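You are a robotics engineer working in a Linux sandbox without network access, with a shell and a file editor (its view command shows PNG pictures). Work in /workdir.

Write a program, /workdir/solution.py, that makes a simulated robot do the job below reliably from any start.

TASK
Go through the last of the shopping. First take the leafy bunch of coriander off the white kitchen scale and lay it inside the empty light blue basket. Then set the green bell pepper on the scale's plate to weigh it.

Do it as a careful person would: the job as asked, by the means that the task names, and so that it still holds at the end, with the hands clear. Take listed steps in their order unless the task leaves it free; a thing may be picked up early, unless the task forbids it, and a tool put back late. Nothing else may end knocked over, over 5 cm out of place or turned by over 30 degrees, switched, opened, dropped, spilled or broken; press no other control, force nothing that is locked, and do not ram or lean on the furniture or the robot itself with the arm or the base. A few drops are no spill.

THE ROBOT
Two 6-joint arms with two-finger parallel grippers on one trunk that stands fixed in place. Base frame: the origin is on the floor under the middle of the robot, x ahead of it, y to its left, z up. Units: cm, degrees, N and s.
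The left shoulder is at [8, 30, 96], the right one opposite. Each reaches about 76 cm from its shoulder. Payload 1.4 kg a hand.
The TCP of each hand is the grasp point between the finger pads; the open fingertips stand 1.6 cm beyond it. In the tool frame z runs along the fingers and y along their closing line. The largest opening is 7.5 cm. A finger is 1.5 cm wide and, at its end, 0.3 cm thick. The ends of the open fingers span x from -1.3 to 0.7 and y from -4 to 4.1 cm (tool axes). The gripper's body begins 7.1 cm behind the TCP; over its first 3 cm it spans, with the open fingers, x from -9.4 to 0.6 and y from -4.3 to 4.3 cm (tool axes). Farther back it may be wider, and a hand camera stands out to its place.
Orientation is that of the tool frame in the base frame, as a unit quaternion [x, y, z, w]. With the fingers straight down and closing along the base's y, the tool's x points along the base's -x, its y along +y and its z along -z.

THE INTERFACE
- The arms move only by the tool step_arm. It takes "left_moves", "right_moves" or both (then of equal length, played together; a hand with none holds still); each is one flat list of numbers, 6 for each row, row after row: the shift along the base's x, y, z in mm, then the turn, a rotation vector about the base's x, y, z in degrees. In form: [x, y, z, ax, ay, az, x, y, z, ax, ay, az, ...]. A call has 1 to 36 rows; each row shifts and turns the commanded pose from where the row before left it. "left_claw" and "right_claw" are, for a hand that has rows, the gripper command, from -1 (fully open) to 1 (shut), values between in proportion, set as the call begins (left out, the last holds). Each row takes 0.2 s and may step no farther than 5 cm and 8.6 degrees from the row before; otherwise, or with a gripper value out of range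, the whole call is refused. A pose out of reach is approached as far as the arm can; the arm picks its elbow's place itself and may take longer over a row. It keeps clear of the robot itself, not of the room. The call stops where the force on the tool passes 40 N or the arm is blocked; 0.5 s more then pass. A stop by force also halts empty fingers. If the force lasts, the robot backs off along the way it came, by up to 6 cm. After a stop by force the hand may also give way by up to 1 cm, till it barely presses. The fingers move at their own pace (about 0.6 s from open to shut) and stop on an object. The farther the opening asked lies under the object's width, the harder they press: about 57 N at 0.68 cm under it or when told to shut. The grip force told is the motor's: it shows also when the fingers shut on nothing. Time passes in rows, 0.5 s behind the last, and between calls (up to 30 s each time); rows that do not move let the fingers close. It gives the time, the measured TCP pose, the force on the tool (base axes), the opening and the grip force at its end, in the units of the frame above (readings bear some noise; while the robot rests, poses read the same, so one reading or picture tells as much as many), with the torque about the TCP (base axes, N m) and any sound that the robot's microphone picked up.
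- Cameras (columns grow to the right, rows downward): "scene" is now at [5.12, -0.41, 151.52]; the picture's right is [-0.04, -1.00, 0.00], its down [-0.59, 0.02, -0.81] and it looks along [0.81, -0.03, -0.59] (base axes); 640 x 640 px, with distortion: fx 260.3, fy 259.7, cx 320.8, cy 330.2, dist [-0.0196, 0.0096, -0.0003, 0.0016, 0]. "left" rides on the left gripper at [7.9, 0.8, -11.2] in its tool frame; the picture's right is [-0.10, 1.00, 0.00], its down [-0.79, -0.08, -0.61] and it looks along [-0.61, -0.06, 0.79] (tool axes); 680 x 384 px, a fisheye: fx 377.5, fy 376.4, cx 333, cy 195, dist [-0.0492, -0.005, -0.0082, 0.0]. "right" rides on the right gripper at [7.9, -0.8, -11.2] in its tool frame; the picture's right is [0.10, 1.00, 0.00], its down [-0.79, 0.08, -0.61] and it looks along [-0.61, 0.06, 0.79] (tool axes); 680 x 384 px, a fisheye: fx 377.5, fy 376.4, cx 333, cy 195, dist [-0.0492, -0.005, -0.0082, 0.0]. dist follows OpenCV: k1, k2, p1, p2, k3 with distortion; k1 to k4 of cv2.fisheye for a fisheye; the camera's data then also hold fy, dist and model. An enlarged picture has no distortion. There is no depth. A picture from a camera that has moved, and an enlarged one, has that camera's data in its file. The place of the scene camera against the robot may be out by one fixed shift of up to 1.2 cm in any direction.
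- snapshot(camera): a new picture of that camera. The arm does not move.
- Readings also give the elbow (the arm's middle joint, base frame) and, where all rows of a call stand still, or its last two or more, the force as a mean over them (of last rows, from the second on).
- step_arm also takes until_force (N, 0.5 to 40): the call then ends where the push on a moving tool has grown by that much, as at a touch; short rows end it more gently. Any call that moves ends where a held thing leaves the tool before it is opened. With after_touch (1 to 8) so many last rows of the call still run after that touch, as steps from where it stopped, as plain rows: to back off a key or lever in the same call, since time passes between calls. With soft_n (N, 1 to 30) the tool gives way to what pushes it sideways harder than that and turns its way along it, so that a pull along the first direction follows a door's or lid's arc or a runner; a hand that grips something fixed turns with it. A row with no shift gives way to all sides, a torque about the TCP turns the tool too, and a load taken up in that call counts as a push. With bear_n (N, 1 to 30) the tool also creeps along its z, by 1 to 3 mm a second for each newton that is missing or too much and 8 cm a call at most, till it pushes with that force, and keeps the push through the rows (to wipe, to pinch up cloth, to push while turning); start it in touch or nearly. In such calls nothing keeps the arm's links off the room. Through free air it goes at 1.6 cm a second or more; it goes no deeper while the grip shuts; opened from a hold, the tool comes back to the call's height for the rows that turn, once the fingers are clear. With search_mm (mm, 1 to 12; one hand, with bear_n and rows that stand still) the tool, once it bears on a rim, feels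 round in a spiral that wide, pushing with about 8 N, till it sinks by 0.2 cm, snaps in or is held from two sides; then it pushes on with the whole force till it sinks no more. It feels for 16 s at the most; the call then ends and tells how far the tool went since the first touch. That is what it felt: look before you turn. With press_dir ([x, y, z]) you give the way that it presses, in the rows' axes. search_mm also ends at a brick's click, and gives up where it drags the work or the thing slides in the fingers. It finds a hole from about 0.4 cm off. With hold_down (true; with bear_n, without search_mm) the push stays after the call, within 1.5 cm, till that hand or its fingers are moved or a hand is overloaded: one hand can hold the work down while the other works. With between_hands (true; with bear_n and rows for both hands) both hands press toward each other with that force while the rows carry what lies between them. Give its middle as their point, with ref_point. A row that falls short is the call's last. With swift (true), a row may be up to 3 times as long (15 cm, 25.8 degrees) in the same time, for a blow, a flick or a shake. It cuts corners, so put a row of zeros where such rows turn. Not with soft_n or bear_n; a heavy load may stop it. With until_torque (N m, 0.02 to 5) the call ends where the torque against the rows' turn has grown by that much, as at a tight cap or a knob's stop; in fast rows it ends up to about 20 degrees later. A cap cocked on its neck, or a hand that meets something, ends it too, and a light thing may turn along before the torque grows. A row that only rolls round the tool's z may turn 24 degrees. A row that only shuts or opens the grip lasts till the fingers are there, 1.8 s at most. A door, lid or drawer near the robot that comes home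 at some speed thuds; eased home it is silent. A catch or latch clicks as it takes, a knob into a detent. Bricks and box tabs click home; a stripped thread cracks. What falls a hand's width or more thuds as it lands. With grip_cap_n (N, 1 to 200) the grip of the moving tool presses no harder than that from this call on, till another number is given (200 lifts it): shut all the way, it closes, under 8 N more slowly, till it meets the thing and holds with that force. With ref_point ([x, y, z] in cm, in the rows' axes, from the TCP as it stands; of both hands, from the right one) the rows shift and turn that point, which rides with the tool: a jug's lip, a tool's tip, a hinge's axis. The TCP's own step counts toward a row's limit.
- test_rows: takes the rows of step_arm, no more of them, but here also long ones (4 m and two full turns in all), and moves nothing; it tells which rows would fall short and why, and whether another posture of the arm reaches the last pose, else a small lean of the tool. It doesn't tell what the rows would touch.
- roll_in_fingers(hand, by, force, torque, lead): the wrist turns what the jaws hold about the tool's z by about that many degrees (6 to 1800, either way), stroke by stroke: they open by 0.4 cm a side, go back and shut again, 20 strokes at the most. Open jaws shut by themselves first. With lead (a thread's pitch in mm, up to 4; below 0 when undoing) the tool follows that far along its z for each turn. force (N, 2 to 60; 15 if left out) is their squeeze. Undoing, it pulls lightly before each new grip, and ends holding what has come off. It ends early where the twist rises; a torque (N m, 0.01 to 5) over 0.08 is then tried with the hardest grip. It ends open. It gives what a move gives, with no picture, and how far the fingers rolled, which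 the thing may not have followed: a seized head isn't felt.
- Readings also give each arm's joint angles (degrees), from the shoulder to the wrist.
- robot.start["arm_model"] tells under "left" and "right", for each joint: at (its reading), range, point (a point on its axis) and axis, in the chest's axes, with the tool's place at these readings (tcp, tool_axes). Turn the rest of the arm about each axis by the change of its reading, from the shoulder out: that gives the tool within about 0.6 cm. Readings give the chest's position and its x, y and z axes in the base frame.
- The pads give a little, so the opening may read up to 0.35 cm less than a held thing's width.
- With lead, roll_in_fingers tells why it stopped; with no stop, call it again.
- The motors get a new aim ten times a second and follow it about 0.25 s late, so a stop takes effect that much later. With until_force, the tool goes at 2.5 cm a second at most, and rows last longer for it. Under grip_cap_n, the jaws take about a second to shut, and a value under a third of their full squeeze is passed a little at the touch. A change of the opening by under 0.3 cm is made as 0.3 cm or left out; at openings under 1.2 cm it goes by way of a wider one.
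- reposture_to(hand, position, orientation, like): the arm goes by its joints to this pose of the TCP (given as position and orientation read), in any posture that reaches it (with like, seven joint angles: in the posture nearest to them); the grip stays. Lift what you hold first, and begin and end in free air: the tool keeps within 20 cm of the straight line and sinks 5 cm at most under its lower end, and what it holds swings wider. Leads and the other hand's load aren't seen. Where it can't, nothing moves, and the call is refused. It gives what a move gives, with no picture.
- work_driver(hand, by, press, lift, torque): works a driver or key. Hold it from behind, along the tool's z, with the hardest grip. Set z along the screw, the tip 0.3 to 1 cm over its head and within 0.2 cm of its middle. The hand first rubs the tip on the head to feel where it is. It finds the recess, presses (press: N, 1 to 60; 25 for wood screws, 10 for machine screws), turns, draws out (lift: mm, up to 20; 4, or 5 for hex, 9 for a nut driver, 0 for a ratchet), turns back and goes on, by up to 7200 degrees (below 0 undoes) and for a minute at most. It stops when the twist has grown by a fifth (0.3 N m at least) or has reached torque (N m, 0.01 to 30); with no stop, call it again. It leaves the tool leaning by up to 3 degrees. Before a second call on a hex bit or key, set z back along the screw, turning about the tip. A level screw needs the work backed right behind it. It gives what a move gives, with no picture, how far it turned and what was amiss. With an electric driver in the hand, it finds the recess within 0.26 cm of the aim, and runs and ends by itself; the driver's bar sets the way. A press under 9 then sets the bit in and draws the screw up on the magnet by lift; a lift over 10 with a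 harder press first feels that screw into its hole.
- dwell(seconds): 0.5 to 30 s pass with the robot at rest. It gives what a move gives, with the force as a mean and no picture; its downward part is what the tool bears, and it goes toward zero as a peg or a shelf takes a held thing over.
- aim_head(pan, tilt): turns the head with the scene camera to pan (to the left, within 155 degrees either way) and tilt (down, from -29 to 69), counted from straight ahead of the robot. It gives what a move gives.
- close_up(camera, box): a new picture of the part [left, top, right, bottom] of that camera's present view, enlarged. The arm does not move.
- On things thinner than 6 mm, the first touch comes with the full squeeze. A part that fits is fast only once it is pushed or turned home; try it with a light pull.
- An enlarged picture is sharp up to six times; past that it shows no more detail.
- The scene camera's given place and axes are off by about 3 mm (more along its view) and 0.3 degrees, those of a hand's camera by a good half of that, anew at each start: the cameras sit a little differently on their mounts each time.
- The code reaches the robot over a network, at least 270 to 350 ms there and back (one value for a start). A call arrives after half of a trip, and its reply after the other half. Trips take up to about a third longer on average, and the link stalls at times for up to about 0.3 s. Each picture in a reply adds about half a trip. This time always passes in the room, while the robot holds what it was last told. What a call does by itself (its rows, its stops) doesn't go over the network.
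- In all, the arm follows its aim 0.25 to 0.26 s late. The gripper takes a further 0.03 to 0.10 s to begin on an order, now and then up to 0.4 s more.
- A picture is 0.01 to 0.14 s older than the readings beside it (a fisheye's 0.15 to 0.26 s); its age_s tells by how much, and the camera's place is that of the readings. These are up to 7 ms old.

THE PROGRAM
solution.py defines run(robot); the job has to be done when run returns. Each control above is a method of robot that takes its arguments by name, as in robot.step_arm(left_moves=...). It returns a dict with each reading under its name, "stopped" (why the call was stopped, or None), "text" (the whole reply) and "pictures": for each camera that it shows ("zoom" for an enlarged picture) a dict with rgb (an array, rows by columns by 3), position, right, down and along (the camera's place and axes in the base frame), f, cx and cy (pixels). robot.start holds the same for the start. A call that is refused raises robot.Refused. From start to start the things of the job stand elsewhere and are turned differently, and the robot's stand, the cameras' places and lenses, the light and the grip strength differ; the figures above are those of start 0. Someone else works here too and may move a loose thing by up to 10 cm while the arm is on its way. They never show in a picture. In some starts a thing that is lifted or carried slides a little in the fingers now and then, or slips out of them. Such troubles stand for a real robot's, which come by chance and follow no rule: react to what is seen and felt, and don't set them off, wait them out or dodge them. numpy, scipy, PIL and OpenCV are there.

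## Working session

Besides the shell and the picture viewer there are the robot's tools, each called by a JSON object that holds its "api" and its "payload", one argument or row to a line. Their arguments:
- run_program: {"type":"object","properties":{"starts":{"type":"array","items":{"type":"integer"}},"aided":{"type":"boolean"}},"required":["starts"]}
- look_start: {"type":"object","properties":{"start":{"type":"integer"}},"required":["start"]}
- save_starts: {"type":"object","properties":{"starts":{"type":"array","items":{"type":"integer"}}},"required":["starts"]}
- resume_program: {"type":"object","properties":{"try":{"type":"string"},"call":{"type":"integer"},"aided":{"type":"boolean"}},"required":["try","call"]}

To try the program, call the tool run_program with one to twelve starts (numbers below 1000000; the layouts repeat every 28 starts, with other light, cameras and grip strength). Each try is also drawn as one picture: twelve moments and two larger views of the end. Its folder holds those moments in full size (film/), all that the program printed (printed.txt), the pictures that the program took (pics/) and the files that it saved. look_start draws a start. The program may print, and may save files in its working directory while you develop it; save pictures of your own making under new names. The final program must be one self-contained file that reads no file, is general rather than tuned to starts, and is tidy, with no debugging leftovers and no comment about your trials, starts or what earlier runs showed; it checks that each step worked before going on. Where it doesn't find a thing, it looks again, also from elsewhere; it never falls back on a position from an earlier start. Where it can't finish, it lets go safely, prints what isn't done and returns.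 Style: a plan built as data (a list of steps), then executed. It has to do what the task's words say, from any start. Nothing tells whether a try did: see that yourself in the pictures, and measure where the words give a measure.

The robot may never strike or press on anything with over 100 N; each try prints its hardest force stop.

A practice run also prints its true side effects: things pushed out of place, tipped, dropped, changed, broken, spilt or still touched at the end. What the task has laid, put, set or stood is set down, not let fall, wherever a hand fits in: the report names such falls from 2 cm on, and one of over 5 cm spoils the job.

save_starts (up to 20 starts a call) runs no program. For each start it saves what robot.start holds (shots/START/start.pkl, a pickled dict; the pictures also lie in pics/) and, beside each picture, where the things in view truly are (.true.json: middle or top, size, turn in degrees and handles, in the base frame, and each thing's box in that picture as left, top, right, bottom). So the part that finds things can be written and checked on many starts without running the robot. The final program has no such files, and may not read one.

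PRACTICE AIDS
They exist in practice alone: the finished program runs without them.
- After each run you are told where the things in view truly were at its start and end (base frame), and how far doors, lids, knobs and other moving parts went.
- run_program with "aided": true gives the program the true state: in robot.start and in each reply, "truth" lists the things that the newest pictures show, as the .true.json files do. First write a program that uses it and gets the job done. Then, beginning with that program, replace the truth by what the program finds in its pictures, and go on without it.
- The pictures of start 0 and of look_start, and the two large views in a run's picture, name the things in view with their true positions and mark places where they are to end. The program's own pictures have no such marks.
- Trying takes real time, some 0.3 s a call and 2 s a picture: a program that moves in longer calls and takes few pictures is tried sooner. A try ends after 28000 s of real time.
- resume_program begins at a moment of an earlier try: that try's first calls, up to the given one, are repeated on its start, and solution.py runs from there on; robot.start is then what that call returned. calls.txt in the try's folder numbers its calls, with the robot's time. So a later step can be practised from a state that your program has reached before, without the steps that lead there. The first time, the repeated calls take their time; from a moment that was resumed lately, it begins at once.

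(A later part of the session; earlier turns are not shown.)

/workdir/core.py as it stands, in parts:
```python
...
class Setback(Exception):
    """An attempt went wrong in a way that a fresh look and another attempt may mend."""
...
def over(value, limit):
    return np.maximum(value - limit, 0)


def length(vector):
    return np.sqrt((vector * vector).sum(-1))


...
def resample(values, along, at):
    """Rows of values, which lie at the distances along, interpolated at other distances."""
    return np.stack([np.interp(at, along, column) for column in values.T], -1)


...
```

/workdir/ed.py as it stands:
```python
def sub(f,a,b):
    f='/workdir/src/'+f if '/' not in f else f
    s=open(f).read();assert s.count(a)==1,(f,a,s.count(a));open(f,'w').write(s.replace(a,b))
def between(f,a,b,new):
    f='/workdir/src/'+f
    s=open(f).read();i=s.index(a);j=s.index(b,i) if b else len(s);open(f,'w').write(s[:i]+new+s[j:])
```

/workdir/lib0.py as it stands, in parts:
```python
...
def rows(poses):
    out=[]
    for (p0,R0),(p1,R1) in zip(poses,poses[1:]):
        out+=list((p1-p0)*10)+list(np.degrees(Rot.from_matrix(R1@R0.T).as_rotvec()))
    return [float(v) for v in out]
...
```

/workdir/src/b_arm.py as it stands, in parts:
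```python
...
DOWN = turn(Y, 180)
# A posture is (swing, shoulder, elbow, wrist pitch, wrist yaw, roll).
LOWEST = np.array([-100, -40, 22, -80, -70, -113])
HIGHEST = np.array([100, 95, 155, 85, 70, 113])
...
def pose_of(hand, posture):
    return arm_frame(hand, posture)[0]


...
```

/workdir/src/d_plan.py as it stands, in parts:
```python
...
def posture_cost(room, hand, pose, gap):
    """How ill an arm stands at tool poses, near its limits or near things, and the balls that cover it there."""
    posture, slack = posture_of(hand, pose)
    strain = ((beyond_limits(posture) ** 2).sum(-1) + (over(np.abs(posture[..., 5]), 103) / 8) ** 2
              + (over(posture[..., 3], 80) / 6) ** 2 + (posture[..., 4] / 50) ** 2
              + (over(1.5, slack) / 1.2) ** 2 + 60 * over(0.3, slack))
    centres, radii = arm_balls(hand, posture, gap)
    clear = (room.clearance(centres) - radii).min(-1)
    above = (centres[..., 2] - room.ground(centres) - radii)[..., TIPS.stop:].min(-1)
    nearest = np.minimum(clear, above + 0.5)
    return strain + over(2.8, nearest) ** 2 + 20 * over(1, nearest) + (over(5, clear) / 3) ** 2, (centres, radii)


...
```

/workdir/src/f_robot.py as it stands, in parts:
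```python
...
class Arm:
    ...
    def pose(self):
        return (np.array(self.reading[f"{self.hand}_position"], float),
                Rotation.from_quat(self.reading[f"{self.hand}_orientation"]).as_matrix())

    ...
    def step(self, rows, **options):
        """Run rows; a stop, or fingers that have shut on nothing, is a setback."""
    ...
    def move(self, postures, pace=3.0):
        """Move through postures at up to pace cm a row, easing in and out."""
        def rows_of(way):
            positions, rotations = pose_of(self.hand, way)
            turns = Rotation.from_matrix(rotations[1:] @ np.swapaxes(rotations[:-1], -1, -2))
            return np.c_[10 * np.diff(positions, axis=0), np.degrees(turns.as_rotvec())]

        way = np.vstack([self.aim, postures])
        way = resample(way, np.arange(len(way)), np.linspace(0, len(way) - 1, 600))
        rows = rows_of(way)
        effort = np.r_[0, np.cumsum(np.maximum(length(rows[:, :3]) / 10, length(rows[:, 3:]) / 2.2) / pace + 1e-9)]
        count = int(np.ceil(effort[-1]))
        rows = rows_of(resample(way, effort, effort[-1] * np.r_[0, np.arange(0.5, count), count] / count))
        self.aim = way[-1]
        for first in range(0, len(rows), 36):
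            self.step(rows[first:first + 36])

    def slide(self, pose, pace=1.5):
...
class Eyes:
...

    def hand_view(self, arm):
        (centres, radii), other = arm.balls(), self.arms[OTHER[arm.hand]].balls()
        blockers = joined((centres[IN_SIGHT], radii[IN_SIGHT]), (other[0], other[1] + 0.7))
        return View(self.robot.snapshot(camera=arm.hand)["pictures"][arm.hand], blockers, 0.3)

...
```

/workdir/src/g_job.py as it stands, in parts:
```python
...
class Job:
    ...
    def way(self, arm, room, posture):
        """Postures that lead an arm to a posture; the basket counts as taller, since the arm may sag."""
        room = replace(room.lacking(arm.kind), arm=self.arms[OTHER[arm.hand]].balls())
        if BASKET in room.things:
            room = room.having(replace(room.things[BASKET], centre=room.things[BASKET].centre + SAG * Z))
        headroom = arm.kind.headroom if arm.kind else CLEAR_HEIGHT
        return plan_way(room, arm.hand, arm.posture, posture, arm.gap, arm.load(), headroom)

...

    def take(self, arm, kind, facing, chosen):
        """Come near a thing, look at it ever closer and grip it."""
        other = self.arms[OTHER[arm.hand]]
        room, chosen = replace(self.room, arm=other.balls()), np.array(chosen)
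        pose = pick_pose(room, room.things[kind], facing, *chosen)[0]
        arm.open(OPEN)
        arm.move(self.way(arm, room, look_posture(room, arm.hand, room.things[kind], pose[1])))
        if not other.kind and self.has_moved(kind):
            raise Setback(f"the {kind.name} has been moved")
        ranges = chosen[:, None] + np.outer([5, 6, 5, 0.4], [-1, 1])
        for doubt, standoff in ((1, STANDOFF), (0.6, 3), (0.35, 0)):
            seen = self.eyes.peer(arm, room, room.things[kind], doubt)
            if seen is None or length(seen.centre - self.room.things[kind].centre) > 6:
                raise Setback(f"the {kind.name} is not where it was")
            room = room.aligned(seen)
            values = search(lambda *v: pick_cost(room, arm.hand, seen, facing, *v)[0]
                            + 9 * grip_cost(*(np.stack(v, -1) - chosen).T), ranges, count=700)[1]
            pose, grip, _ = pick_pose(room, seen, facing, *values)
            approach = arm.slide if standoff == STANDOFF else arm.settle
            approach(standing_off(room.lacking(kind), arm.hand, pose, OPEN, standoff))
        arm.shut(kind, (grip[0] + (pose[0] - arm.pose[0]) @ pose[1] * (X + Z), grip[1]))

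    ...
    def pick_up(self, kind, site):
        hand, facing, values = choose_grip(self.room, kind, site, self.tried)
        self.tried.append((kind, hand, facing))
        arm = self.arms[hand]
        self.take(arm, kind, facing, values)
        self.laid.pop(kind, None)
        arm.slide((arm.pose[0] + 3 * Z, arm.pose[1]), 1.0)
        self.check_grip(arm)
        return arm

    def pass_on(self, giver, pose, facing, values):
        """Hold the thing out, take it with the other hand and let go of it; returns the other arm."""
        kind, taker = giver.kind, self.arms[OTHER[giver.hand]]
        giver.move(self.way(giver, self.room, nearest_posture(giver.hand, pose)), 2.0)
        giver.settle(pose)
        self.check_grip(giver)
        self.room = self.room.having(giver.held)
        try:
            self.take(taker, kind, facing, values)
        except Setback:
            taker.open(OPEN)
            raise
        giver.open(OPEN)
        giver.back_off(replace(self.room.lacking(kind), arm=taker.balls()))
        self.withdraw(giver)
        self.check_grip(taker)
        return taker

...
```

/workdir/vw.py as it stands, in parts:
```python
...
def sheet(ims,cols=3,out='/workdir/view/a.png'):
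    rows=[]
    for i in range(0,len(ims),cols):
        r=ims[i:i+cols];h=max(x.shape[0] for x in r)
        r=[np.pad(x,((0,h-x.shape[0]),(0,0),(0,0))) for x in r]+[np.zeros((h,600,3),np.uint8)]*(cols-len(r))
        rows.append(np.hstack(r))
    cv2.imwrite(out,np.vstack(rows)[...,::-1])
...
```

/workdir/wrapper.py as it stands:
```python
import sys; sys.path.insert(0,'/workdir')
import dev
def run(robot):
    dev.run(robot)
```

```bash
cd /workdir && cp wrapper.py solution.py && python3 - <<'E'
from ed import *
sub('b_arm.py','LOWEST = np.array([-100, -40, 22, -80, -70, -113])','LOWEST = np.array([-100, -40, 35, -80, -70, -113])')
sub('b_arm.py','# A posture is (swing, shoulder, elbow, wrist pitch, wrist yaw, roll).','# A posture is (swing, shoulder, elbow, wrist pitch, wrist yaw, roll). A straighter elbow would sway.')
sub('d_plan.py','(over(1.5, slack) / 1.2) ** 2 + 60 * over(0.3, slack))','(over(2.2, slack) / 1.2) ** 2 + 60 * over(0.9, slack))')
sub('f_robot.py','''        rows = rows_of(resample(way, effort, effort[-1] * np.r_[0, np.arange(0.5, count), count] / count))
        self.aim = way[-1]
        for first in range(0, len(rows), 36):
            self.step(rows[first:first + 36])
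''','''        way = resample(way, effort, effort[-1] * np.r_[0, np.arange(0.5, count), count] / count)
        for first in range(0, len(way) - 1, 36):
            stretch = way[first:first + 37]
            self.aim = stretch[-1]
            self.step(rows_of(stretch))
            miss = length(self.pose[0] - pose_of(self.hand, self.aim)[0])
            if miss > 3:
                self.aim = self.posture
            if miss > 6:
                raise Setback(f"the {self.hand} arm fell short of its aim")
''')
sub('f_robot.py','''    def hand_view(self, arm):
''','''    def hand_view(self, arm):
        """A picture from a hand's camera, once the arm has come to rest."""
        arm.reading = self.robot.dwell(seconds=0.6)
''')
sub('g_job.py','''            if seen is None or length(seen.centre - self.room.things[kind].centre) > 6:
''','''            if seen is None or length((seen.centre - room.things[kind].centre)[:2]) > stray:
''')
sub('g_job.py','def take(self, arm, kind, facing, chosen):\n        """Come near a thing, look at it ever closer and grip it."""','def take(self, arm, kind, facing, chosen, stray):\n        """Come near a thing, look at it ever closer and grip it, unless it strays by so many cm."""')
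sub('g_job.py','self.take(arm, kind, facing, values)','self.take(arm, kind, facing, values, 1.5 + sum(pick[0] is kind for pick in self.tried))')
sub('g_job.py','self.take(taker, kind, facing, values)','self.take(taker, kind, facing, values, 6)')
E
python3 build.py; grep -n "greens\|FAULT\|Setback" runs/015_start293/log.txt | sed -n '4,26p' | cut -c1-150; ls runs/015_start293/pics/*.png | sed 's/.*\///' | sed -n '20,42p' | tr '\n' ' '; echo; grep -n "greens\|FAULT\|Setback" runs/015_start295/log.txt | sed -n '4,30p' | cut -c1-130;ls runs/015_start295/pics/*.png | sed 's/.*\///' | sed -n '12,42p' | tr '\n' ' '
```

```text
71: 55 148.6 FAULT drop at [ 66.08 -13.19  94.42]
74: 57 156.1 PRINT Setback: the coriander is not in the right hand.
78: 65 173.4 greens [('pepper [70.73 39.91 88.6 ] 55 p0 ERR [0.63 0.21 0.  ] -1.9', '0.16'), ('pepper [70.57 39.8  88.6 ] 228 p0 ERR [0.47 0.1  0.  ] 
79: 67 176.5 greens []
80: 71 182.4 greens []
81: 75 188.7 greens []
82: 79 194.1 greens []
88: 81 205.7 greens []
93: 84 222.9 greens []
98: 87 239.9 greens []
101: 88 248.6 PRINT Setback: the coriander is not to be seen.
102: 94 256.1 greens [('pepper [70.72 39.9  88.6 ] 55 p0 ERR [0.62 0.2  0.  ] -1.9', '0.16'), ('pepper [70.58 39.81 88.6 ] 228 p0 ERR [0.48 0.11 0.  ]
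103: 96 259.2 greens []
104:100 265.6 greens []
105:104 271.9 greens []
106:108 277.7 greens []
112:110 287.8 greens []
117:113 304.7 greens []
120:114 313.7 PRINT Setback: the coriander is not to be seen.
121:120 321.0 greens [('pepper [70.73 39.91 88.6 ] 55 p0 ERR [0.63 0.21 0.  ] -1.8', '0.16'), ('pepper [70.57 39.81 88.6 ] 228 p0 ERR [0.47 0.11 0.  ]
122:122 323.9 greens []
123:126 329.3 greens []
124:130 335.3 greens []
078_scene.png 080_zoom.png 082_zoom.png 084_zoom.png 087_scene.png 089_zoom.png 091_scene.png 093_zoom.png 095_scene.png 097_zoom.png 100_left.png 104_right.png 108_left.png 111_scene.png 113_zoom.png 115_zoom.png 117_zoom.png 119_scene.png 121_zoom.png 123_scene.png 125_zoom.png 127_scene.png 129_zoom.png 
19: 18  43.1 greens [('coriander [55.56 -6.47 89.6 ] 268 p0 ERR [ 0.56 -0.57  0.1 ] -1.6 zspan 3.7', '0.24'), ('coriander [55.56 -
41: 33  72.7 FAULT drop at [ 61.   -27.   106.49]
44: 35  80.0 PRINT Setback: the coriander is not in the right hand.
48: 43  94.3 greens [('pepper [48.55 17.74 88.6 ] 34 p0 ERR [ 0.45 -0.16  0.  ] -0.9', '0.14'), ('pepper [48.68 17.8  88.6 ] 212 p
49: 45  97.5 greens [('coriander [ 70.66 -29.63  87.8 ] -64 p-0 ERR [ 0.76 -1.03  0.1 ] -2.8 zspan 4.1', '0.17'), ('coriander [ 70
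58: 49 126.4 greens []
95: 82 195.3 greens [('pepper [48.56 17.74 88.6 ] 34 p0 ERR [ 0.46 -0.16  0.  ] -0.9', '0.14'), ('pepper [48.7 17.8 88.6] 212 p-0 
96: 84 198.8 greens []
97: 86 201.7 greens []
98: 90 205.8 greens []
99: 96 214.1 greens []
100: 98 217.1 greens []
106:100 224.2 greens []
111:103 237.8 greens []
116:106 251.7 greens []
119:107 258.6 PRINT Setback: the coriander is not to be seen.
120:113 266.8 greens [('pepper [48.55 17.74 88.6 ] 34 p0 ERR [ 0.45 -0.16  0.  ] -0.9', '0.14'), ('pepper [48.7  17.78 88.6 ] 212 
121:115 270.0 greens []
122:117 272.7 greens []
123:121 276.9 greens []
124:123 279.5 greens []
125:129 287.2 greens []
126:131 289.8 greens []
132:133 296.5 greens [('coriander [ 50.79 -46.72  88.2 ] 245 p-0 ERR [ 0.29 -0.12  0.1 ] 0.6 zspan 4.1', '0.32')]
136:140 311.8 greens [('pepper [48.56 17.74 88.6 ] 34 p0 ERR [ 0.46 -0.16  0.  ] -0.9', '0.14'), ('pepper [48.67 17.83 88.6 ] 208 
137:142 315.1 greens []
138:144 318.5 greens []
040_right.png 050_scene.png 052_zoom.png 055_zoom.png 057_zoom.png 063_zoom.png 064_right.png 066_right.png 070_right.png 077_right.png 080_right.png 082_zoom.png 084_zoom.png 094_right.png 098_scene.png 100_zoom.png 102_zoom.png 104_zoom.png 107_zoom.png 109_scene.png 111_zoom.png 113_scene.png 115_scene.png 117_zoom.png 119_zoom.png 122_right.png 126_right.png 130_right.png 133_scene.png 135_zoom.png 137_zoom.png 
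```

```bash
cd /workdir && python3 - <<'E'
from vw import *
L=[('293','082_zoom'),('293','100_left'),('293','104_right'),('295','094_right'),('295','122_right'),('295','126_right')]
ims=[]
for r,n in L:
    im=cv2.imread(f'runs/015_start{r}/pics/{n}.png')[...,::-1];im=cv2.resize(im,(600,int(600*im.shape[0]/im.shape[1])))[:,:]
    if im.shape[0]>400: im=im[130:470]
    im=np.ascontiguousarray(im);cv2.putText(im,r+' '+n,(4,16),0,0.55,(255,0,255),2);ims.append(im)
sheet(ims)
E
awk '$1>=60 && $1<=80' runs/015_start295/log.txt | grep "peer\|held\|touched\|LAY" | cut -c1-170
```

```text
 61 144.9 held right coriander [ 70.95 -26.87  91.94] -39 p-2 ERR [-0.65  1.23  1.04] 6.2 zspan 3.5 misfit 0.15 along -6.0
 61 144.9 LAY 7.6 [ 0.33 -0.11  0.52 -0.33 13.4 ]
 63 158.3 held right coriander [ 54.89 -47.22 104.41] -99 p-0 ERR [0.29 0.98 1.01] 4.7 zspan 5.9 misfit 0.14 along -6.2
 67 162.6 LAY 6.6 [ 0.31 -0.18  0.55 -1.01 12.68]
 72 177.4 touched [ 53.01 -39.97  89.67]
 75 181.2 peer right None misfit 0.00 guess coriander [ 51.44 -45.58  87.4 ] -106 p0 ERR [ 0.94  1.02 -0.7 ] 10.0 zspan 4.1 
```

View /workdir/view/a.png

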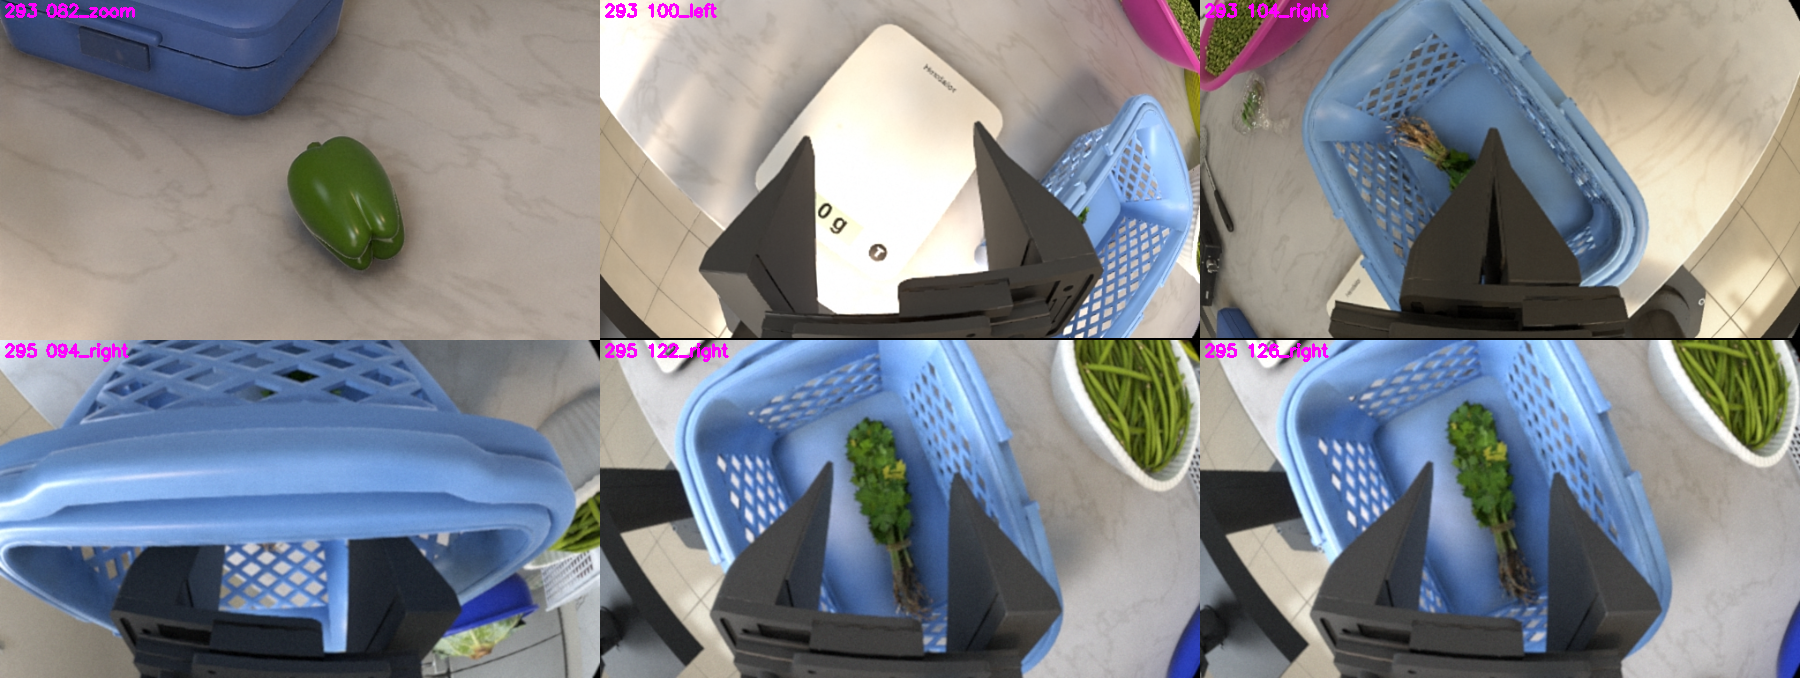

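```bash
cd /workdir && ls && wc -l src/*.py core.py && cat faults.json && cat src/g_job.py
```

```text
__pycache__
build.py
chk_lift.py
core.py
dev.py
ed.py
ev.sh
faults.json
faults.py
feas.py
feas2.py
feas3.py
fitpep.py
grid.py
hv.py
kin0.py
layouts.py
lg.sh
lib0.py
mont.py
old
ovl.py
pics
post.py
rect.py
runs
shots
sim.py
sim.sh
solution.py
src
start0
summ.py
t2.py
t4.py
t5.py
t6.py
t7.py
t8.py
t9.py
tp.py
tpep.py
tsee.py
view
vw.py
wrapper.py
    58 src/a_head.py
   102 src/b_arm.py
   154 src/c_things.py
   212 src/d_plan.py
    79 src/d_way.py
   246 src/e_see.py
   201 src/f_robot.py
   221 src/g_job.py
  1273 core.py
  2546 total
{"0": [["drop", "coriander", 0.3], ["stale", "pepper", "pepper", 6, -7, 25]], "3": [["drop", "coriander", 0.97], ["drop", "pepper", 0.5]], "4": [["stale", "coriander", "coriander", -3, 8, 20], ["stale", "pepper", "scale", 5, -8, 20]], "14": [["stale", "coriander", "basket", 6, -7, 25], ["drop", "pepper", 0.95]], "15": [["drop", "coriander", 0.6], ["stale", "pepper", "pepper", 3, 3, 0]], "13": [["drop", "coriander", 0.9, 2]]}# ---------------------------------------------------------------- the job

ATTEMPTS = 8


def lies_at(room, thing, site):
    """Whether a thing lies where the site wants it."""
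    if site is in_basket:
        return rectangle_distance(room.things[BASKET].local(thing.outline()), *BASKET_HALF).max() < 3.5
    return np.abs(room.things[SCALE].local(thing.centre) - PLATE_MIDDLE)[:2].max() < 4.5


def displaced(before, after):
    """By how many cm a thing is seen to have moved, counting its turn at a hand's width from its middle."""
    twist = wrapped(after.yaw - before.yaw, 180 if before.kind is BASKET else 360)
    return length(after.centre - before.centre) + 6 * abs(np.radians(twist))


class Job:
    def __init__(self, robot):
        self.arms = {hand: Arm(robot, hand) for hand in HANDS}
        self.eyes = Eyes(robot, self.arms)
        self.room = Room()
        self.tried = []    # the picks so far
        self.laid = {}     # for each kind that was let go at its site: whether the hand's camera saw it lie there

    def clear_view(self):
        """Raise both hands straight up, with the fingers drawn in, and swing them aside."""
        for arm in self.arms.values():
            arm.open(1.5)
            position, rotation = arm.pose
            arm.slide((np.r_[position[:2], max(position[2], COUNTER + CLEAR_HEIGHT + 6)], rotation))
            arm.move([arm.park])

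    def way(self, arm, room, posture):
        """Postures that lead an arm to a posture; the basket counts as taller, since the arm may sag."""
        room = replace(room.lacking(arm.kind), arm=self.arms[OTHER[arm.hand]].balls())
        if BASKET in room.things:
            room = room.having(replace(room.things[BASKET], centre=room.things[BASKET].centre + SAG * Z))
        headroom = arm.kind.headroom if arm.kind else CLEAR_HEIGHT
        return plan_way(room, arm.hand, arm.posture, posture, arm.gap, arm.load(), headroom)

    def withdraw(self, arm):
        arm.move(self.way(arm, self.room, arm.park))

    def clear_hands(self):
        """Take an empty hand away from wherever a setback has left it."""
        for arm in self.arms.values():
            if not arm.kind and np.abs(arm.aim - arm.park).max() > 10:
                arm.back_off(self.room)
                self.withdraw(arm)

    def look_round(self, kind):
        """Find the scale, the basket and a thing; what the head camera misses, a hand's camera looks for."""
        before, self.room = self.room.things.get(kind), self.eyes.survey(SCALE if self.laid.get(kind) else kind)
        for needed in (SCALE, BASKET):
            if needed not in self.room.things:
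                raise Setback(f"the {needed.name} is not to be seen")
        for point in [thing.centre for thing in (before, self.room.things[BASKET], self.room.things[SCALE]) if thing]:
            if kind in self.room.things or self.laid.get(kind):
                return
            arm = self.arms["left" if point[1] > 0 else "right"]
            arm.move(self.way(arm, self.room, overview_posture(self.room, arm.hand, point)))
            matches = find_greens(self.eyes.hand_view(arm), self.room, np.r_[point[:2], COUNTER])
            self.room = self.room.having(next((thing for thing, _ in matches if thing.kind is kind), None))
            self.withdraw(arm)
        if kind not in self.room.things:
            raise Setback(f"the {kind.name} is not to be seen")

    def has_moved(self, kind):
        seen = self.eyes.glance(self.room, kind)
        if seen is None or displaced(self.room.things[kind], seen) < 2:
            return False
        self.room = self.room.having(seen)
        return True

    def take(self, arm, kind, facing, chosen, stray):
        """Come near a thing, look at it ever closer and grip it, unless it strays by so many cm."""
        other = self.arms[OTHER[arm.hand]]
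        room, chosen = replace(self.room, arm=other.balls()), np.array(chosen)
        pose = pick_pose(room, room.things[kind], facing, *chosen)[0]
        arm.open(OPEN)
        arm.move(self.way(arm, room, look_posture(room, arm.hand, room.things[kind], pose[1])))
        if not other.kind and self.has_moved(kind):
            raise Setback(f"the {kind.name} has been moved")
        ranges = chosen[:, None] + np.outer([5, 6, 5, 0.4], [-1, 1])
        for doubt, standoff in ((1, STANDOFF), (0.6, 3), (0.35, 0)):
            seen = self.eyes.peer(arm, room, room.things[kind], doubt)
            if seen is None or length((seen.centre - room.things[kind].centre)[:2]) > stray:
                raise Setback(f"the {kind.name} is not where it was")
            room = room.aligned(seen)
            values = search(lambda *v: pick_cost(room, arm.hand, seen, facing, *v)[0]
                            + 9 * grip_cost(*(np.stack(v, -1) - chosen).T), ranges, count=700)[1]
            pose, grip, _ = pick_pose(room, seen, facing, *values)
            approach = arm.slide if standoff == STANDOFF else arm.settle
            approach(standing_off(room.lacking(kind), arm.hand, pose, OPEN, standoff))
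        arm.shut(kind, (grip[0] + (pose[0] - arm.pose[0]) @ pose[1] * (X + Z), grip[1]))

    def check_grip(self, arm):
        """See how far the thing has slid and swung between the finger pads."""
        (position, rotation), seen = arm.pose, self.eyes.peer_at_load(arm)
        if seen:
            swing = Rotation.from_matrix(rotation.T @ seen.pose[1] @ arm.grip[1].T).as_rotvec(degrees=True)[1]
            arm.grip = (seen.centre - position) @ rotation * (X + Z), turn(Y, swing) @ arm.grip[1]

    def pick_up(self, kind, site):
        hand, facing, values = choose_grip(self.room, kind, site, self.tried)
        self.tried.append((kind, hand, facing))
        arm = self.arms[hand]
        self.take(arm, kind, facing, values, 1.5 + sum(pick[0] is kind for pick in self.tried))
        self.laid.pop(kind, None)
        arm.slide((arm.pose[0] + 3 * Z, arm.pose[1]), 1.0)
        self.check_grip(arm)
        return arm

    def pass_on(self, giver, pose, facing, values):
        """Hold the thing out, take it with the other hand and let go of it; returns the other arm."""
        kind, taker = giver.kind, self.arms[OTHER[giver.hand]]
        giver.move(self.way(giver, self.room, nearest_posture(giver.hand, pose)), 2.0)
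        giver.settle(pose)
        self.check_grip(giver)
        self.room = self.room.having(giver.held)
        try:
            self.take(taker, kind, facing, values, 6)
        except Setback:
            taker.open(OPEN)
            raise
        giver.open(OPEN)
        giver.back_off(replace(self.room.lacking(kind), arm=taker.balls()))
        self.withdraw(giver)
        self.check_grip(taker)
        return taker

    def deliver(self, arm, site):
        """Carry the held thing, with one hand or both, to over its site, see that this is still there, and lay it."""
        kind = arm.kind
        for _ in range(4):
            cost, values, pose = choose_laying(self.room, arm.hand, kind, arm.grip, site)
            meeting = choose_meeting(self.room, arm.hand, kind, arm.grip, site, cost)
            if meeting:
                arm = self.pass_on(arm, *meeting)
                cost, values, pose = choose_laying(self.room, arm.hand, kind, arm.grip, site)
            way = self.way(arm, self.room, nearest_posture(arm.hand, (pose[0] + 2 * Z, pose[1])))
            heights = way_clearance(self.room, arm.hand, way, arm.gap, arm.load())[1].min(-1)
            brink = np.flatnonzero(heights > min(heights.max(), kind.headroom) - 2)[-1]
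            arm.move(way[:brink + 1], 2.0)
            self.check_grip(arm)
            if not self.has_moved(BASKET if site is in_basket else SCALE):
                break
        # The hand may be elsewhere than read, or the thing elsewhere in the hand: each takes half the blame.
        seen, rotation = self.eyes.sight_load(self.room, arm) or arm.held, arm.pose[1]
        arm.grip = arm.grip[0] + (seen.centre - arm.held.centre) @ rotation / 2, rotation.T @ seen.pose[1]
        self.lay(arm, self.room.having(seen).aligned(arm.held), site, values)

    def lay(self, arm, room, site, near=None):
        """Lower the held thing till it bears on its site, let go, and see where it lies."""
        position, rotation = choose_laying(room, arm.hand, arm.kind, arm.grip, site, near)[2]
        arm.move(self.way(arm, room, nearest_posture(arm.hand, (position + 2.5 * Z, rotation))), 1.5)
        arm.settle((position + 1.5 * Z, rotation))
        arm.touch_down()
        if arm.pose[0][2] > position[2] + 4:
            raise Setback(f"something keeps the {arm.kind.name} from going down")
        laid = replace(arm.held, pitch=0.0)
        self.room, self.laid[laid.kind] = room.having(laid), False
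        arm.open(arm.gap + LET_GO)
        arm.back_off(room.lacking(laid.kind))
        seen = self.eyes.peer(arm, room, laid)
        self.room, self.laid[laid.kind] = room.having(seen or laid), bool(seen and lies_at(room, seen, site))
        self.withdraw(arm)

    def is_done(self, kind, site, choosy):
        """Look afresh whether a thing lies at its site. While choosy, one that merely fell there doesn't count."""
        self.look_round(kind)
        thing = self.room.things.get(kind)
        return not thing or lies_at(self.room, thing, site) and (kind in self.laid or not choosy)

    def bring(self, kind, site):
        """Bring a thing to a site, in as many attempts as it takes until it is seen to lie there."""
        for left in range(ATTEMPTS, -1, -1):
            try:
                self.clear_hands()
                holder = next((arm for arm in self.arms.values() if arm.kind), None)
                if not holder and self.is_done(kind, site, choosy=left > 2):
                    return
                if left:
                    self.deliver(holder or self.pick_up(kind, site), site)
            except Setback as setback:
                print(f"Setback: {setback}.")
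        raise Setback(f"no success in {ATTEMPTS} attempts")

    def give_up(self):
        """Set down what a hand still holds, on the scale or else right below, and take the hands away."""
        for arm in self.arms.values():
            with suppress(Setback):
                if arm.kind and SCALE in self.room.things:
                    self.lay(arm, self.room, on_plate)
            with suppress(Setback):
                if arm.kind:
                    arm.touch_down()
                    arm.open(arm.gap + LET_GO)
        with suppress(Setback):
            self.clear_hands()


PLAN = [
    ("raise the hands out of the head camera's way", Job.clear_view, ()),
    ("lay the coriander in the basket", Job.bring, (CORIANDER, in_basket)),
    ("set the pepper on the scale's plate", Job.bring, (PEPPER, on_plate)),
]


def run(robot):
    job = Job(robot)
    for number, (name, action, arguments) in enumerate(PLAN):
        try:
            action(job, *arguments)
        except (Setback, robot.Refused) as trouble:
            job.give_up()
            print(f"Stopped: {trouble}. Not done: {'; '.join(step[0] for step in PLAN[number:])}.")
            return
        print(f"Done: {name}.")
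```

```bash
cd /workdir && cat src/e_see.py
```

```text
# ---------------------------------------------------------------- seeing

ANYWHERE = (50, 50, 0.01, 1000, 0.01)     # the leeway of a thing that lies flat, wherever


def disc(radius):
    size = 2 * max(int(round(radius)), 1) + 1
    return cv2.getStructuringElement(cv2.MORPH_ELLIPSE, (size, size))


class View:
    """One picture with its camera, and the balls (centres, radii) that may hide things in it."""

    def __init__(self, picture, blockers, margin):
        self.origin = np.array(picture["position"], float)
        self.axes = np.array([picture[name] for name in ("right", "down", "along")], float)
        self.f = picture["f"]
        self.matrix = np.array([[self.f, 0, picture["cx"]], [0, picture.get("fy", self.f), picture["cy"]], [0, 0, 1]])
        self.dist = np.array(picture.get("dist", np.zeros(5)), float)
        self.fisheye = picture.get("model") == "fisheye"
        self.blockers, self.margin = blockers, margin
        rgb = cv2.GaussianBlur(np.asarray(picture["rgb"], np.float32), (0, 0), 0.8) + 3
        self.size = np.array(rgb.shape[1::-1])
        shares = rgb / rgb.mean(-1, keepdims=True)
        greyish = (np.ptp(shares, axis=-1) < 0.3) & (rgb.min(-1) > 40)
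        if greyish.mean() > 0.1:
            rgb /= np.median(shares[greyish], 0)
        red, green, blue = np.moveaxis(rgb, -1, 0)
        self.light, self.shade = np.log(rgb.mean(-1)), np.log(green + 7)
        self.green = (green > 1.17 * red) & (green > 1.35 * blue) & (green > 18)
        self.blue = (blue > 1.27 * red) & (blue < 3.5 * red) & (blue > 1.1 * green) & (blue > 45)
        self.dark = (green < 22) & ~self.green
        self.tan = (red > 1.35 * blue) & (red > 0.95 * green) & (red > 40)

    def pixels(self, points):
        local = ((points - self.origin) @ self.axes.T).reshape(-1, 1, 3)
        local[..., 2] = np.maximum(local[..., 2], 0.25 * length(local))
        project = cv2.fisheye.projectPoints if self.fisheye else cv2.projectPoints
        return project(local, np.zeros(3), np.zeros(3), self.matrix, self.dist)[0].reshape(points.shape[:-1] + (2,))

    def rays(self, pixels):
        undistort = cv2.fisheye.undistortPoints if self.fisheye else cv2.undistortPoints
        flat = undistort(np.asarray(pixels, float).reshape(-1, 1, 2), self.matrix, self.dist)[:, 0]
        rays = np.c_[flat, np.ones(len(flat))] @ self.axes
        return rays / length(rays)[:, None]

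    def on_level(self, pixels, z):
        rays = self.rays(pixels)
        return self.origin + rays * ((z - self.origin[2]) / np.minimum(rays[:, 2:], -0.05))

    def pixels_per_cm(self, point):
        return self.f / length(point - self.origin)

    def sample(self, image, points):
        pixels = self.pixels(points).astype(np.float32).reshape(-1, points.shape[-2], 2)
        return cv2.remap(image.astype(np.float32), pixels, None, cv2.INTER_LINEAR).reshape(points.shape[:-1])

    def shows(self, points):
        """Whether the lines of sight to points lie inside the picture and clear of the blockers."""
        pixels, sight, centres = self.pixels(points), points - self.origin, self.blockers[0] - self.origin
        along = unit(sight) @ centres.T
        nearest = np.clip(along, 0, length(sight)[..., None])
        miss = np.sqrt(over((centres ** 2).sum(-1) - along ** 2 + (along - nearest) ** 2, 0)) - self.blockers[1]
        return ((pixels > 3) & (pixels < self.size - 4)).all(-1) & (miss.min(-1) > self.margin)

    def silhouette(self, thing, shift=0):
        hull = cv2.convexHull((self.pixels(thing.outline()) + shift).astype(np.int32))
        return cv2.fillConvexPoly(np.zeros(self.green.shape, np.uint8), hull, 1)


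def solid(mask, scale):
    """A mask without its thin streaks, such as stems; scale is in pixels per cm."""
    mask = mask.astype(np.uint8)
    return (mask & cv2.dilate(cv2.morphologyEx(mask, cv2.MORPH_OPEN, disc(0.3 * scale)), disc(0.3 * scale))) > 0


def blobs(mask, gap, least):
    """Pixel lists of the mask's patches with at least so many pixels, largest first; small gaps are bridged."""
    mask = cv2.medianBlur(mask.astype(np.uint8), 3)
    _, labels = cv2.connectedComponents(cv2.morphologyEx(mask, cv2.MORPH_CLOSE, disc(gap)))
    labels *= mask
    sizes = np.bincount(labels.ravel())
    return [np.argwhere(labels == k)[:, ::-1] for k in np.argsort(-sizes) if k and sizes[k] >= least]


def fit(view, pixels, guess, leeway, turns=(0,), pivot=0.0, least=9):
    """Fit a thing's outline to a patch of pixels; returns the thing and the misfit in cm.

    The patch's and the outline's reach are compared in 36 directions. Where the patch ends at a blocker,
    a deep shadow or the picture's edge, the outline may reach farther; least directions must be free of that.
    Leeway is how far x, y, z, yaw and pitch may lie from the guess, turning about the pivot on its axis.
    """
    rays = view.rays(cv2.convexHull(pixels.astype(np.int32))[:, 0])
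    ahead = unit(rays.mean(0))
    across = unit(np.cross(ahead, view.axes[0]))
    a = np.linspace(0, 2 * np.pi, 36, endpoint=False)
    directions = np.outer(np.cos(a), across) + np.outer(np.sin(a), np.cross(ahead, across))
    distance = length(guess.centre - view.origin)

    def reach(vectors):
        return distance * (vectors / np.maximum(vectors @ ahead, 0.2 * length(vectors))[:, None]) @ directions.T

    seen, corners = reach(rays), guess.outline()
    corners = corners[reach(corners - view.origin).argmax(0)]
    edge = view.origin + length(corners - view.origin)[:, None] * rays[seen.argmax(0)]
    whole = view.shows(edge) & view.shows(corners) & (view.sample(view.dark, edge + 0.7 * directions) < 0.5)

    def moved(values):
        thing = replace(guess, centre=guess.point(pivot * X) + values[:3], yaw=guess.yaw + values[3],
                        pitch=guess.pitch + values[4])
        return replace(thing, centre=thing.point(-pivot * X))

    def misses(values):
        miss = reach(moved(values).outline() - view.origin).max(0) + values[5] - seen.max(0)
        return np.where(whole, miss, np.minimum(miss, 0))

    def errors(values):
        miss = misses(values) / 0.5
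        return np.r_[miss / (1 + miss ** 2) ** 0.25, values[:5] / leeway, values[5] / 0.1]

    best = min((least_squares(errors, [0, 0, 0, yaw, 0, 0], x_scale=[1, 1, 1, 10, 10, 0.3], max_nfev=40)
                for yaw in turns), key=lambda result: result.cost).x
    return moved(best), np.sqrt((misses(best) ** 2).sum() / max(whole.sum(), 9)) if whole.sum() >= least else np.inf


def refind(view, room, thing, leeway, stray, pivot=0.0):
    """Fit a thing that shows within so many cm of where it should; None if nothing there fits.

    The things of its colour are first shifted together onto that colour, to tell which pixels are whose.
    """
    scale = view.pixels_per_cm(thing.centre)
    mask = view.blue if thing.kind is BASKET else solid(view.green, scale) if thing.kind is CORIANDER else view.green
    kin = [thing] + [other for kind, other in room.things.items() if {kind, thing.kind} == {CORIANDER, PEPPER}
                     and (unit(other.outline() - view.origin) @ view.axes[2]).min() > 0.25]
    reach, drawing = int(stray * scale), np.max([view.silhouette(other) for other in kin], 0)
    shifts = np.indices((2 * reach + 1,) * 2).T - reach
    overlap = cv2.matchTemplate(np.pad(mask, reach).astype(np.float32), drawing.astype(np.float32), cv2.TM_CCORR)
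    shift = shifts.reshape(-1, 2)[np.argmax(overlap - 0.3 * (shifts ** 2).sum(-1))]
    gaps = [cv2.distanceTransform(1 - view.silhouette(other, shift), cv2.DIST_L2, 3) for other in kin]
    mine = mask & (gaps[0] < stray / 2 * scale) & np.all([gaps[0] < gap for gap in gaps[1:]], 0)
    patches = [pixels for pixels in blobs(mine, 4, max(0.4 * scale ** 2, 150))
               if (gaps[0][pixels[:, 1], pixels[:, 0]] == 0).mean() > 0.4]
    if not patches:
        return None
    seen, misfit = fit(view, np.vstack(patches), thing, leeway, (-10, 10), pivot, least=0)
    return seen if misfit < 0.6 else None


def blue_patches(view):
    """Patches of blue on the counter near the robot, each with the point that it lies at."""
    scale = view.f / 85
    for pixels in blobs(view.blue, 0.5 * scale, 30 * scale ** 2):
        point = view.on_level(pixels.mean(0), COUNTER + 6)[0]
        if COUNTER_FRONT < point[0] < 100 and abs(point[1]) < 90:
            yield pixels, point


def find_basket(view):
    fits = [fit(view, pixels, Thing(BASKET, np.r_[point[:2], COUNTER], 0), ANYWHERE, (0, 45, 90, 135))
            for pixels, point in blue_patches(view) if len(pixels) > 120 * view.pixels_per_cm(point) ** 2]
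    basket, misfit = min(fits, key=lambda pair: pair[1], default=(None, np.inf))
    return basket if misfit < 0.55 else None


def contrast(image, weight, sigma):
    """Each pixel's brightness against its surroundings, with strong differences capped."""
    mean = cv2.GaussianBlur(image * weight, (0, 0), sigma) / (cv2.GaussianBlur(weight, (0, 0), sigma) + 1e-3)
    return np.tanh((image - mean) / 0.08) * weight


def find_scale(view, middle, reach, yaws=range(0, 360, 4)):
    """Match a drawing of the scale's top (plate, display, button) against the counter seen from above."""
    step, half = 1 / 3, 42

    def grid(n, m):
        return np.dstack(np.meshgrid(np.arange(-n, n + 1), np.arange(-m, m + 1), [0], indexing="ij")) * step

    points = grid(*(np.array(reach) / step).astype(int) + half) + [middle[0], middle[1], COUNTER + SCALE_HEIGHT]
    coloured = cv2.dilate((view.green | view.blue | view.tan).astype(np.uint8), disc(0.4 * view.pixels_per_cm(middle)))
    weight = (view.shows(points) & (view.sample(coloured, points) < 0.2)).astype(np.float32)
    top = contrast(view.sample(view.light, points), weight, 0.8 / step)
    best = (0, None)
    for yaw in yaws:
        p = grid(half, half) @ turn(Z, yaw)
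        outside = rectangle_distance(p, *SCALE_HALF, 2)
        drawing = (0.25 * (outside < 0) - 0.4 * (rectangle_distance(p + [8.6, 0, 0], 1.2, 3) < 0)
                   - 1.2 * (length((p - TARE_BUTTON)[..., :2]) < 0.9)).astype(np.float32)
        drawing = contrast(cv2.GaussianBlur(drawing, (0, 0), 0.6), np.ones_like(drawing), 0.8 / step)
        area = (outside < 1.5).astype(np.float32)
        drawing *= area
        energy = cv2.matchTemplate(top ** 2, area, cv2.TM_CCORR) + 0.01 * area.sum()
        shown = cv2.matchTemplate(weight, drawing ** 2, cv2.TM_CCORR)
        score = cv2.matchTemplate(top, drawing, cv2.TM_CCORR) / np.sqrt(energy * np.maximum(shown, 0.5 * (drawing ** 2).sum()))
        row, column = np.unravel_index(score.argmax(), score.shape)
        if score.max() > best[0]:
            best = score.max(), Thing(SCALE, np.r_[points[row + half, column + half, :2], COUNTER], yaw)
    return best[1] if best[0] > 0.5 else None


def within_reach(point):
    return point[0] > COUNTER_FRONT and min(length(point - arm_root(hand)) for hand in HANDS) < 84


def green_spots(view):
    """Points within the arms' reach where something small and green lies."""
    scale, spots = view.f / 85, []
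    for pixels in blobs(view.green, 0.4 * scale, 4 * scale ** 2):
        point = view.on_level(pixels.mean(0), COUNTER + 3)[0]
        area = len(pixels) / view.pixels_per_cm(point) ** 2
        if area < 150 and within_reach(point):
            spots.append(point)
    return spots


def root_share(view, bunch):
    """How much tan shows where a bunch's roots should be."""
    zone = np.array([[x, y, 0] for x in np.arange(2.5, 9, 0.2) for y in np.arange(-1.2, 1.3, 0.2)])
    return view.sample(view.tan, spread(bunch.pose, zone)).mean()


def find_greens(view, room, point):
    """The pepper (smooth) and the coriander (rough, with roots) near a point, each with its misfit, the best first."""
    scale, matches = view.pixels_per_cm(point), []
    fine, coarse = (cv2.GaussianBlur(view.shade, (0, 0), cm * scale) for cm in (0.1, 0.2))
    rough = np.abs(fine - coarse) > 0.018
    smooth = (cv2.GaussianBlur((view.green & ~rough).astype(np.float32), (0, 0), 0.6 * scale) > 0.6).astype(np.uint8)
    smooth = cv2.dilate(cv2.morphologyEx(smooth, cv2.MORPH_OPEN, disc(0.8 * scale)), disc(1.3 * scale)) > 0
    # Where the two touch in the picture, a whole patch fits neither, and its parts are the next best.
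    for mask, doubt in ((view.green, 0), (view.green & smooth, 0.15), (view.green & ~smooth, 0.15)):
        for pixels in blobs(mask, 0.4 * scale, 12 * scale ** 2):
            kind = CORIANDER if rough[pixels[:, 1], pixels[:, 0]].mean() > 0.66 else PEPPER
            level = room.ground(view.on_level(pixels.mean(0), COUNTER + 3)[0])
            guess = Thing(kind, view.on_level(pixels.mean(0), level + kind.height)[0], 0)
            if not within_reach(guess.centre):
                continue
            thing, misfit = fit(view, pixels, guess, ANYWHERE, range(0, 360, 60))
            if kind is CORIANDER:
                flipped = replace(thing, centre=thing.point([-7.5, 0, 0]), yaw=thing.yaw + 180)
                thing, misfit = fit(view, pixels, max(thing, flipped, key=lambda bunch: root_share(view, bunch)), ANYWHERE)
                misfit += 3 * over(0.15, root_share(view, thing))
            sight = thing.centre - view.origin
            thing.centre = thing.centre + sight * (room.ground(thing.centre) - level) / sight[2]
            matches.append((thing, misfit + doubt))
    return sorted((match for match in matches if match[1] < 0.42), key=lambda match: match[1])
```

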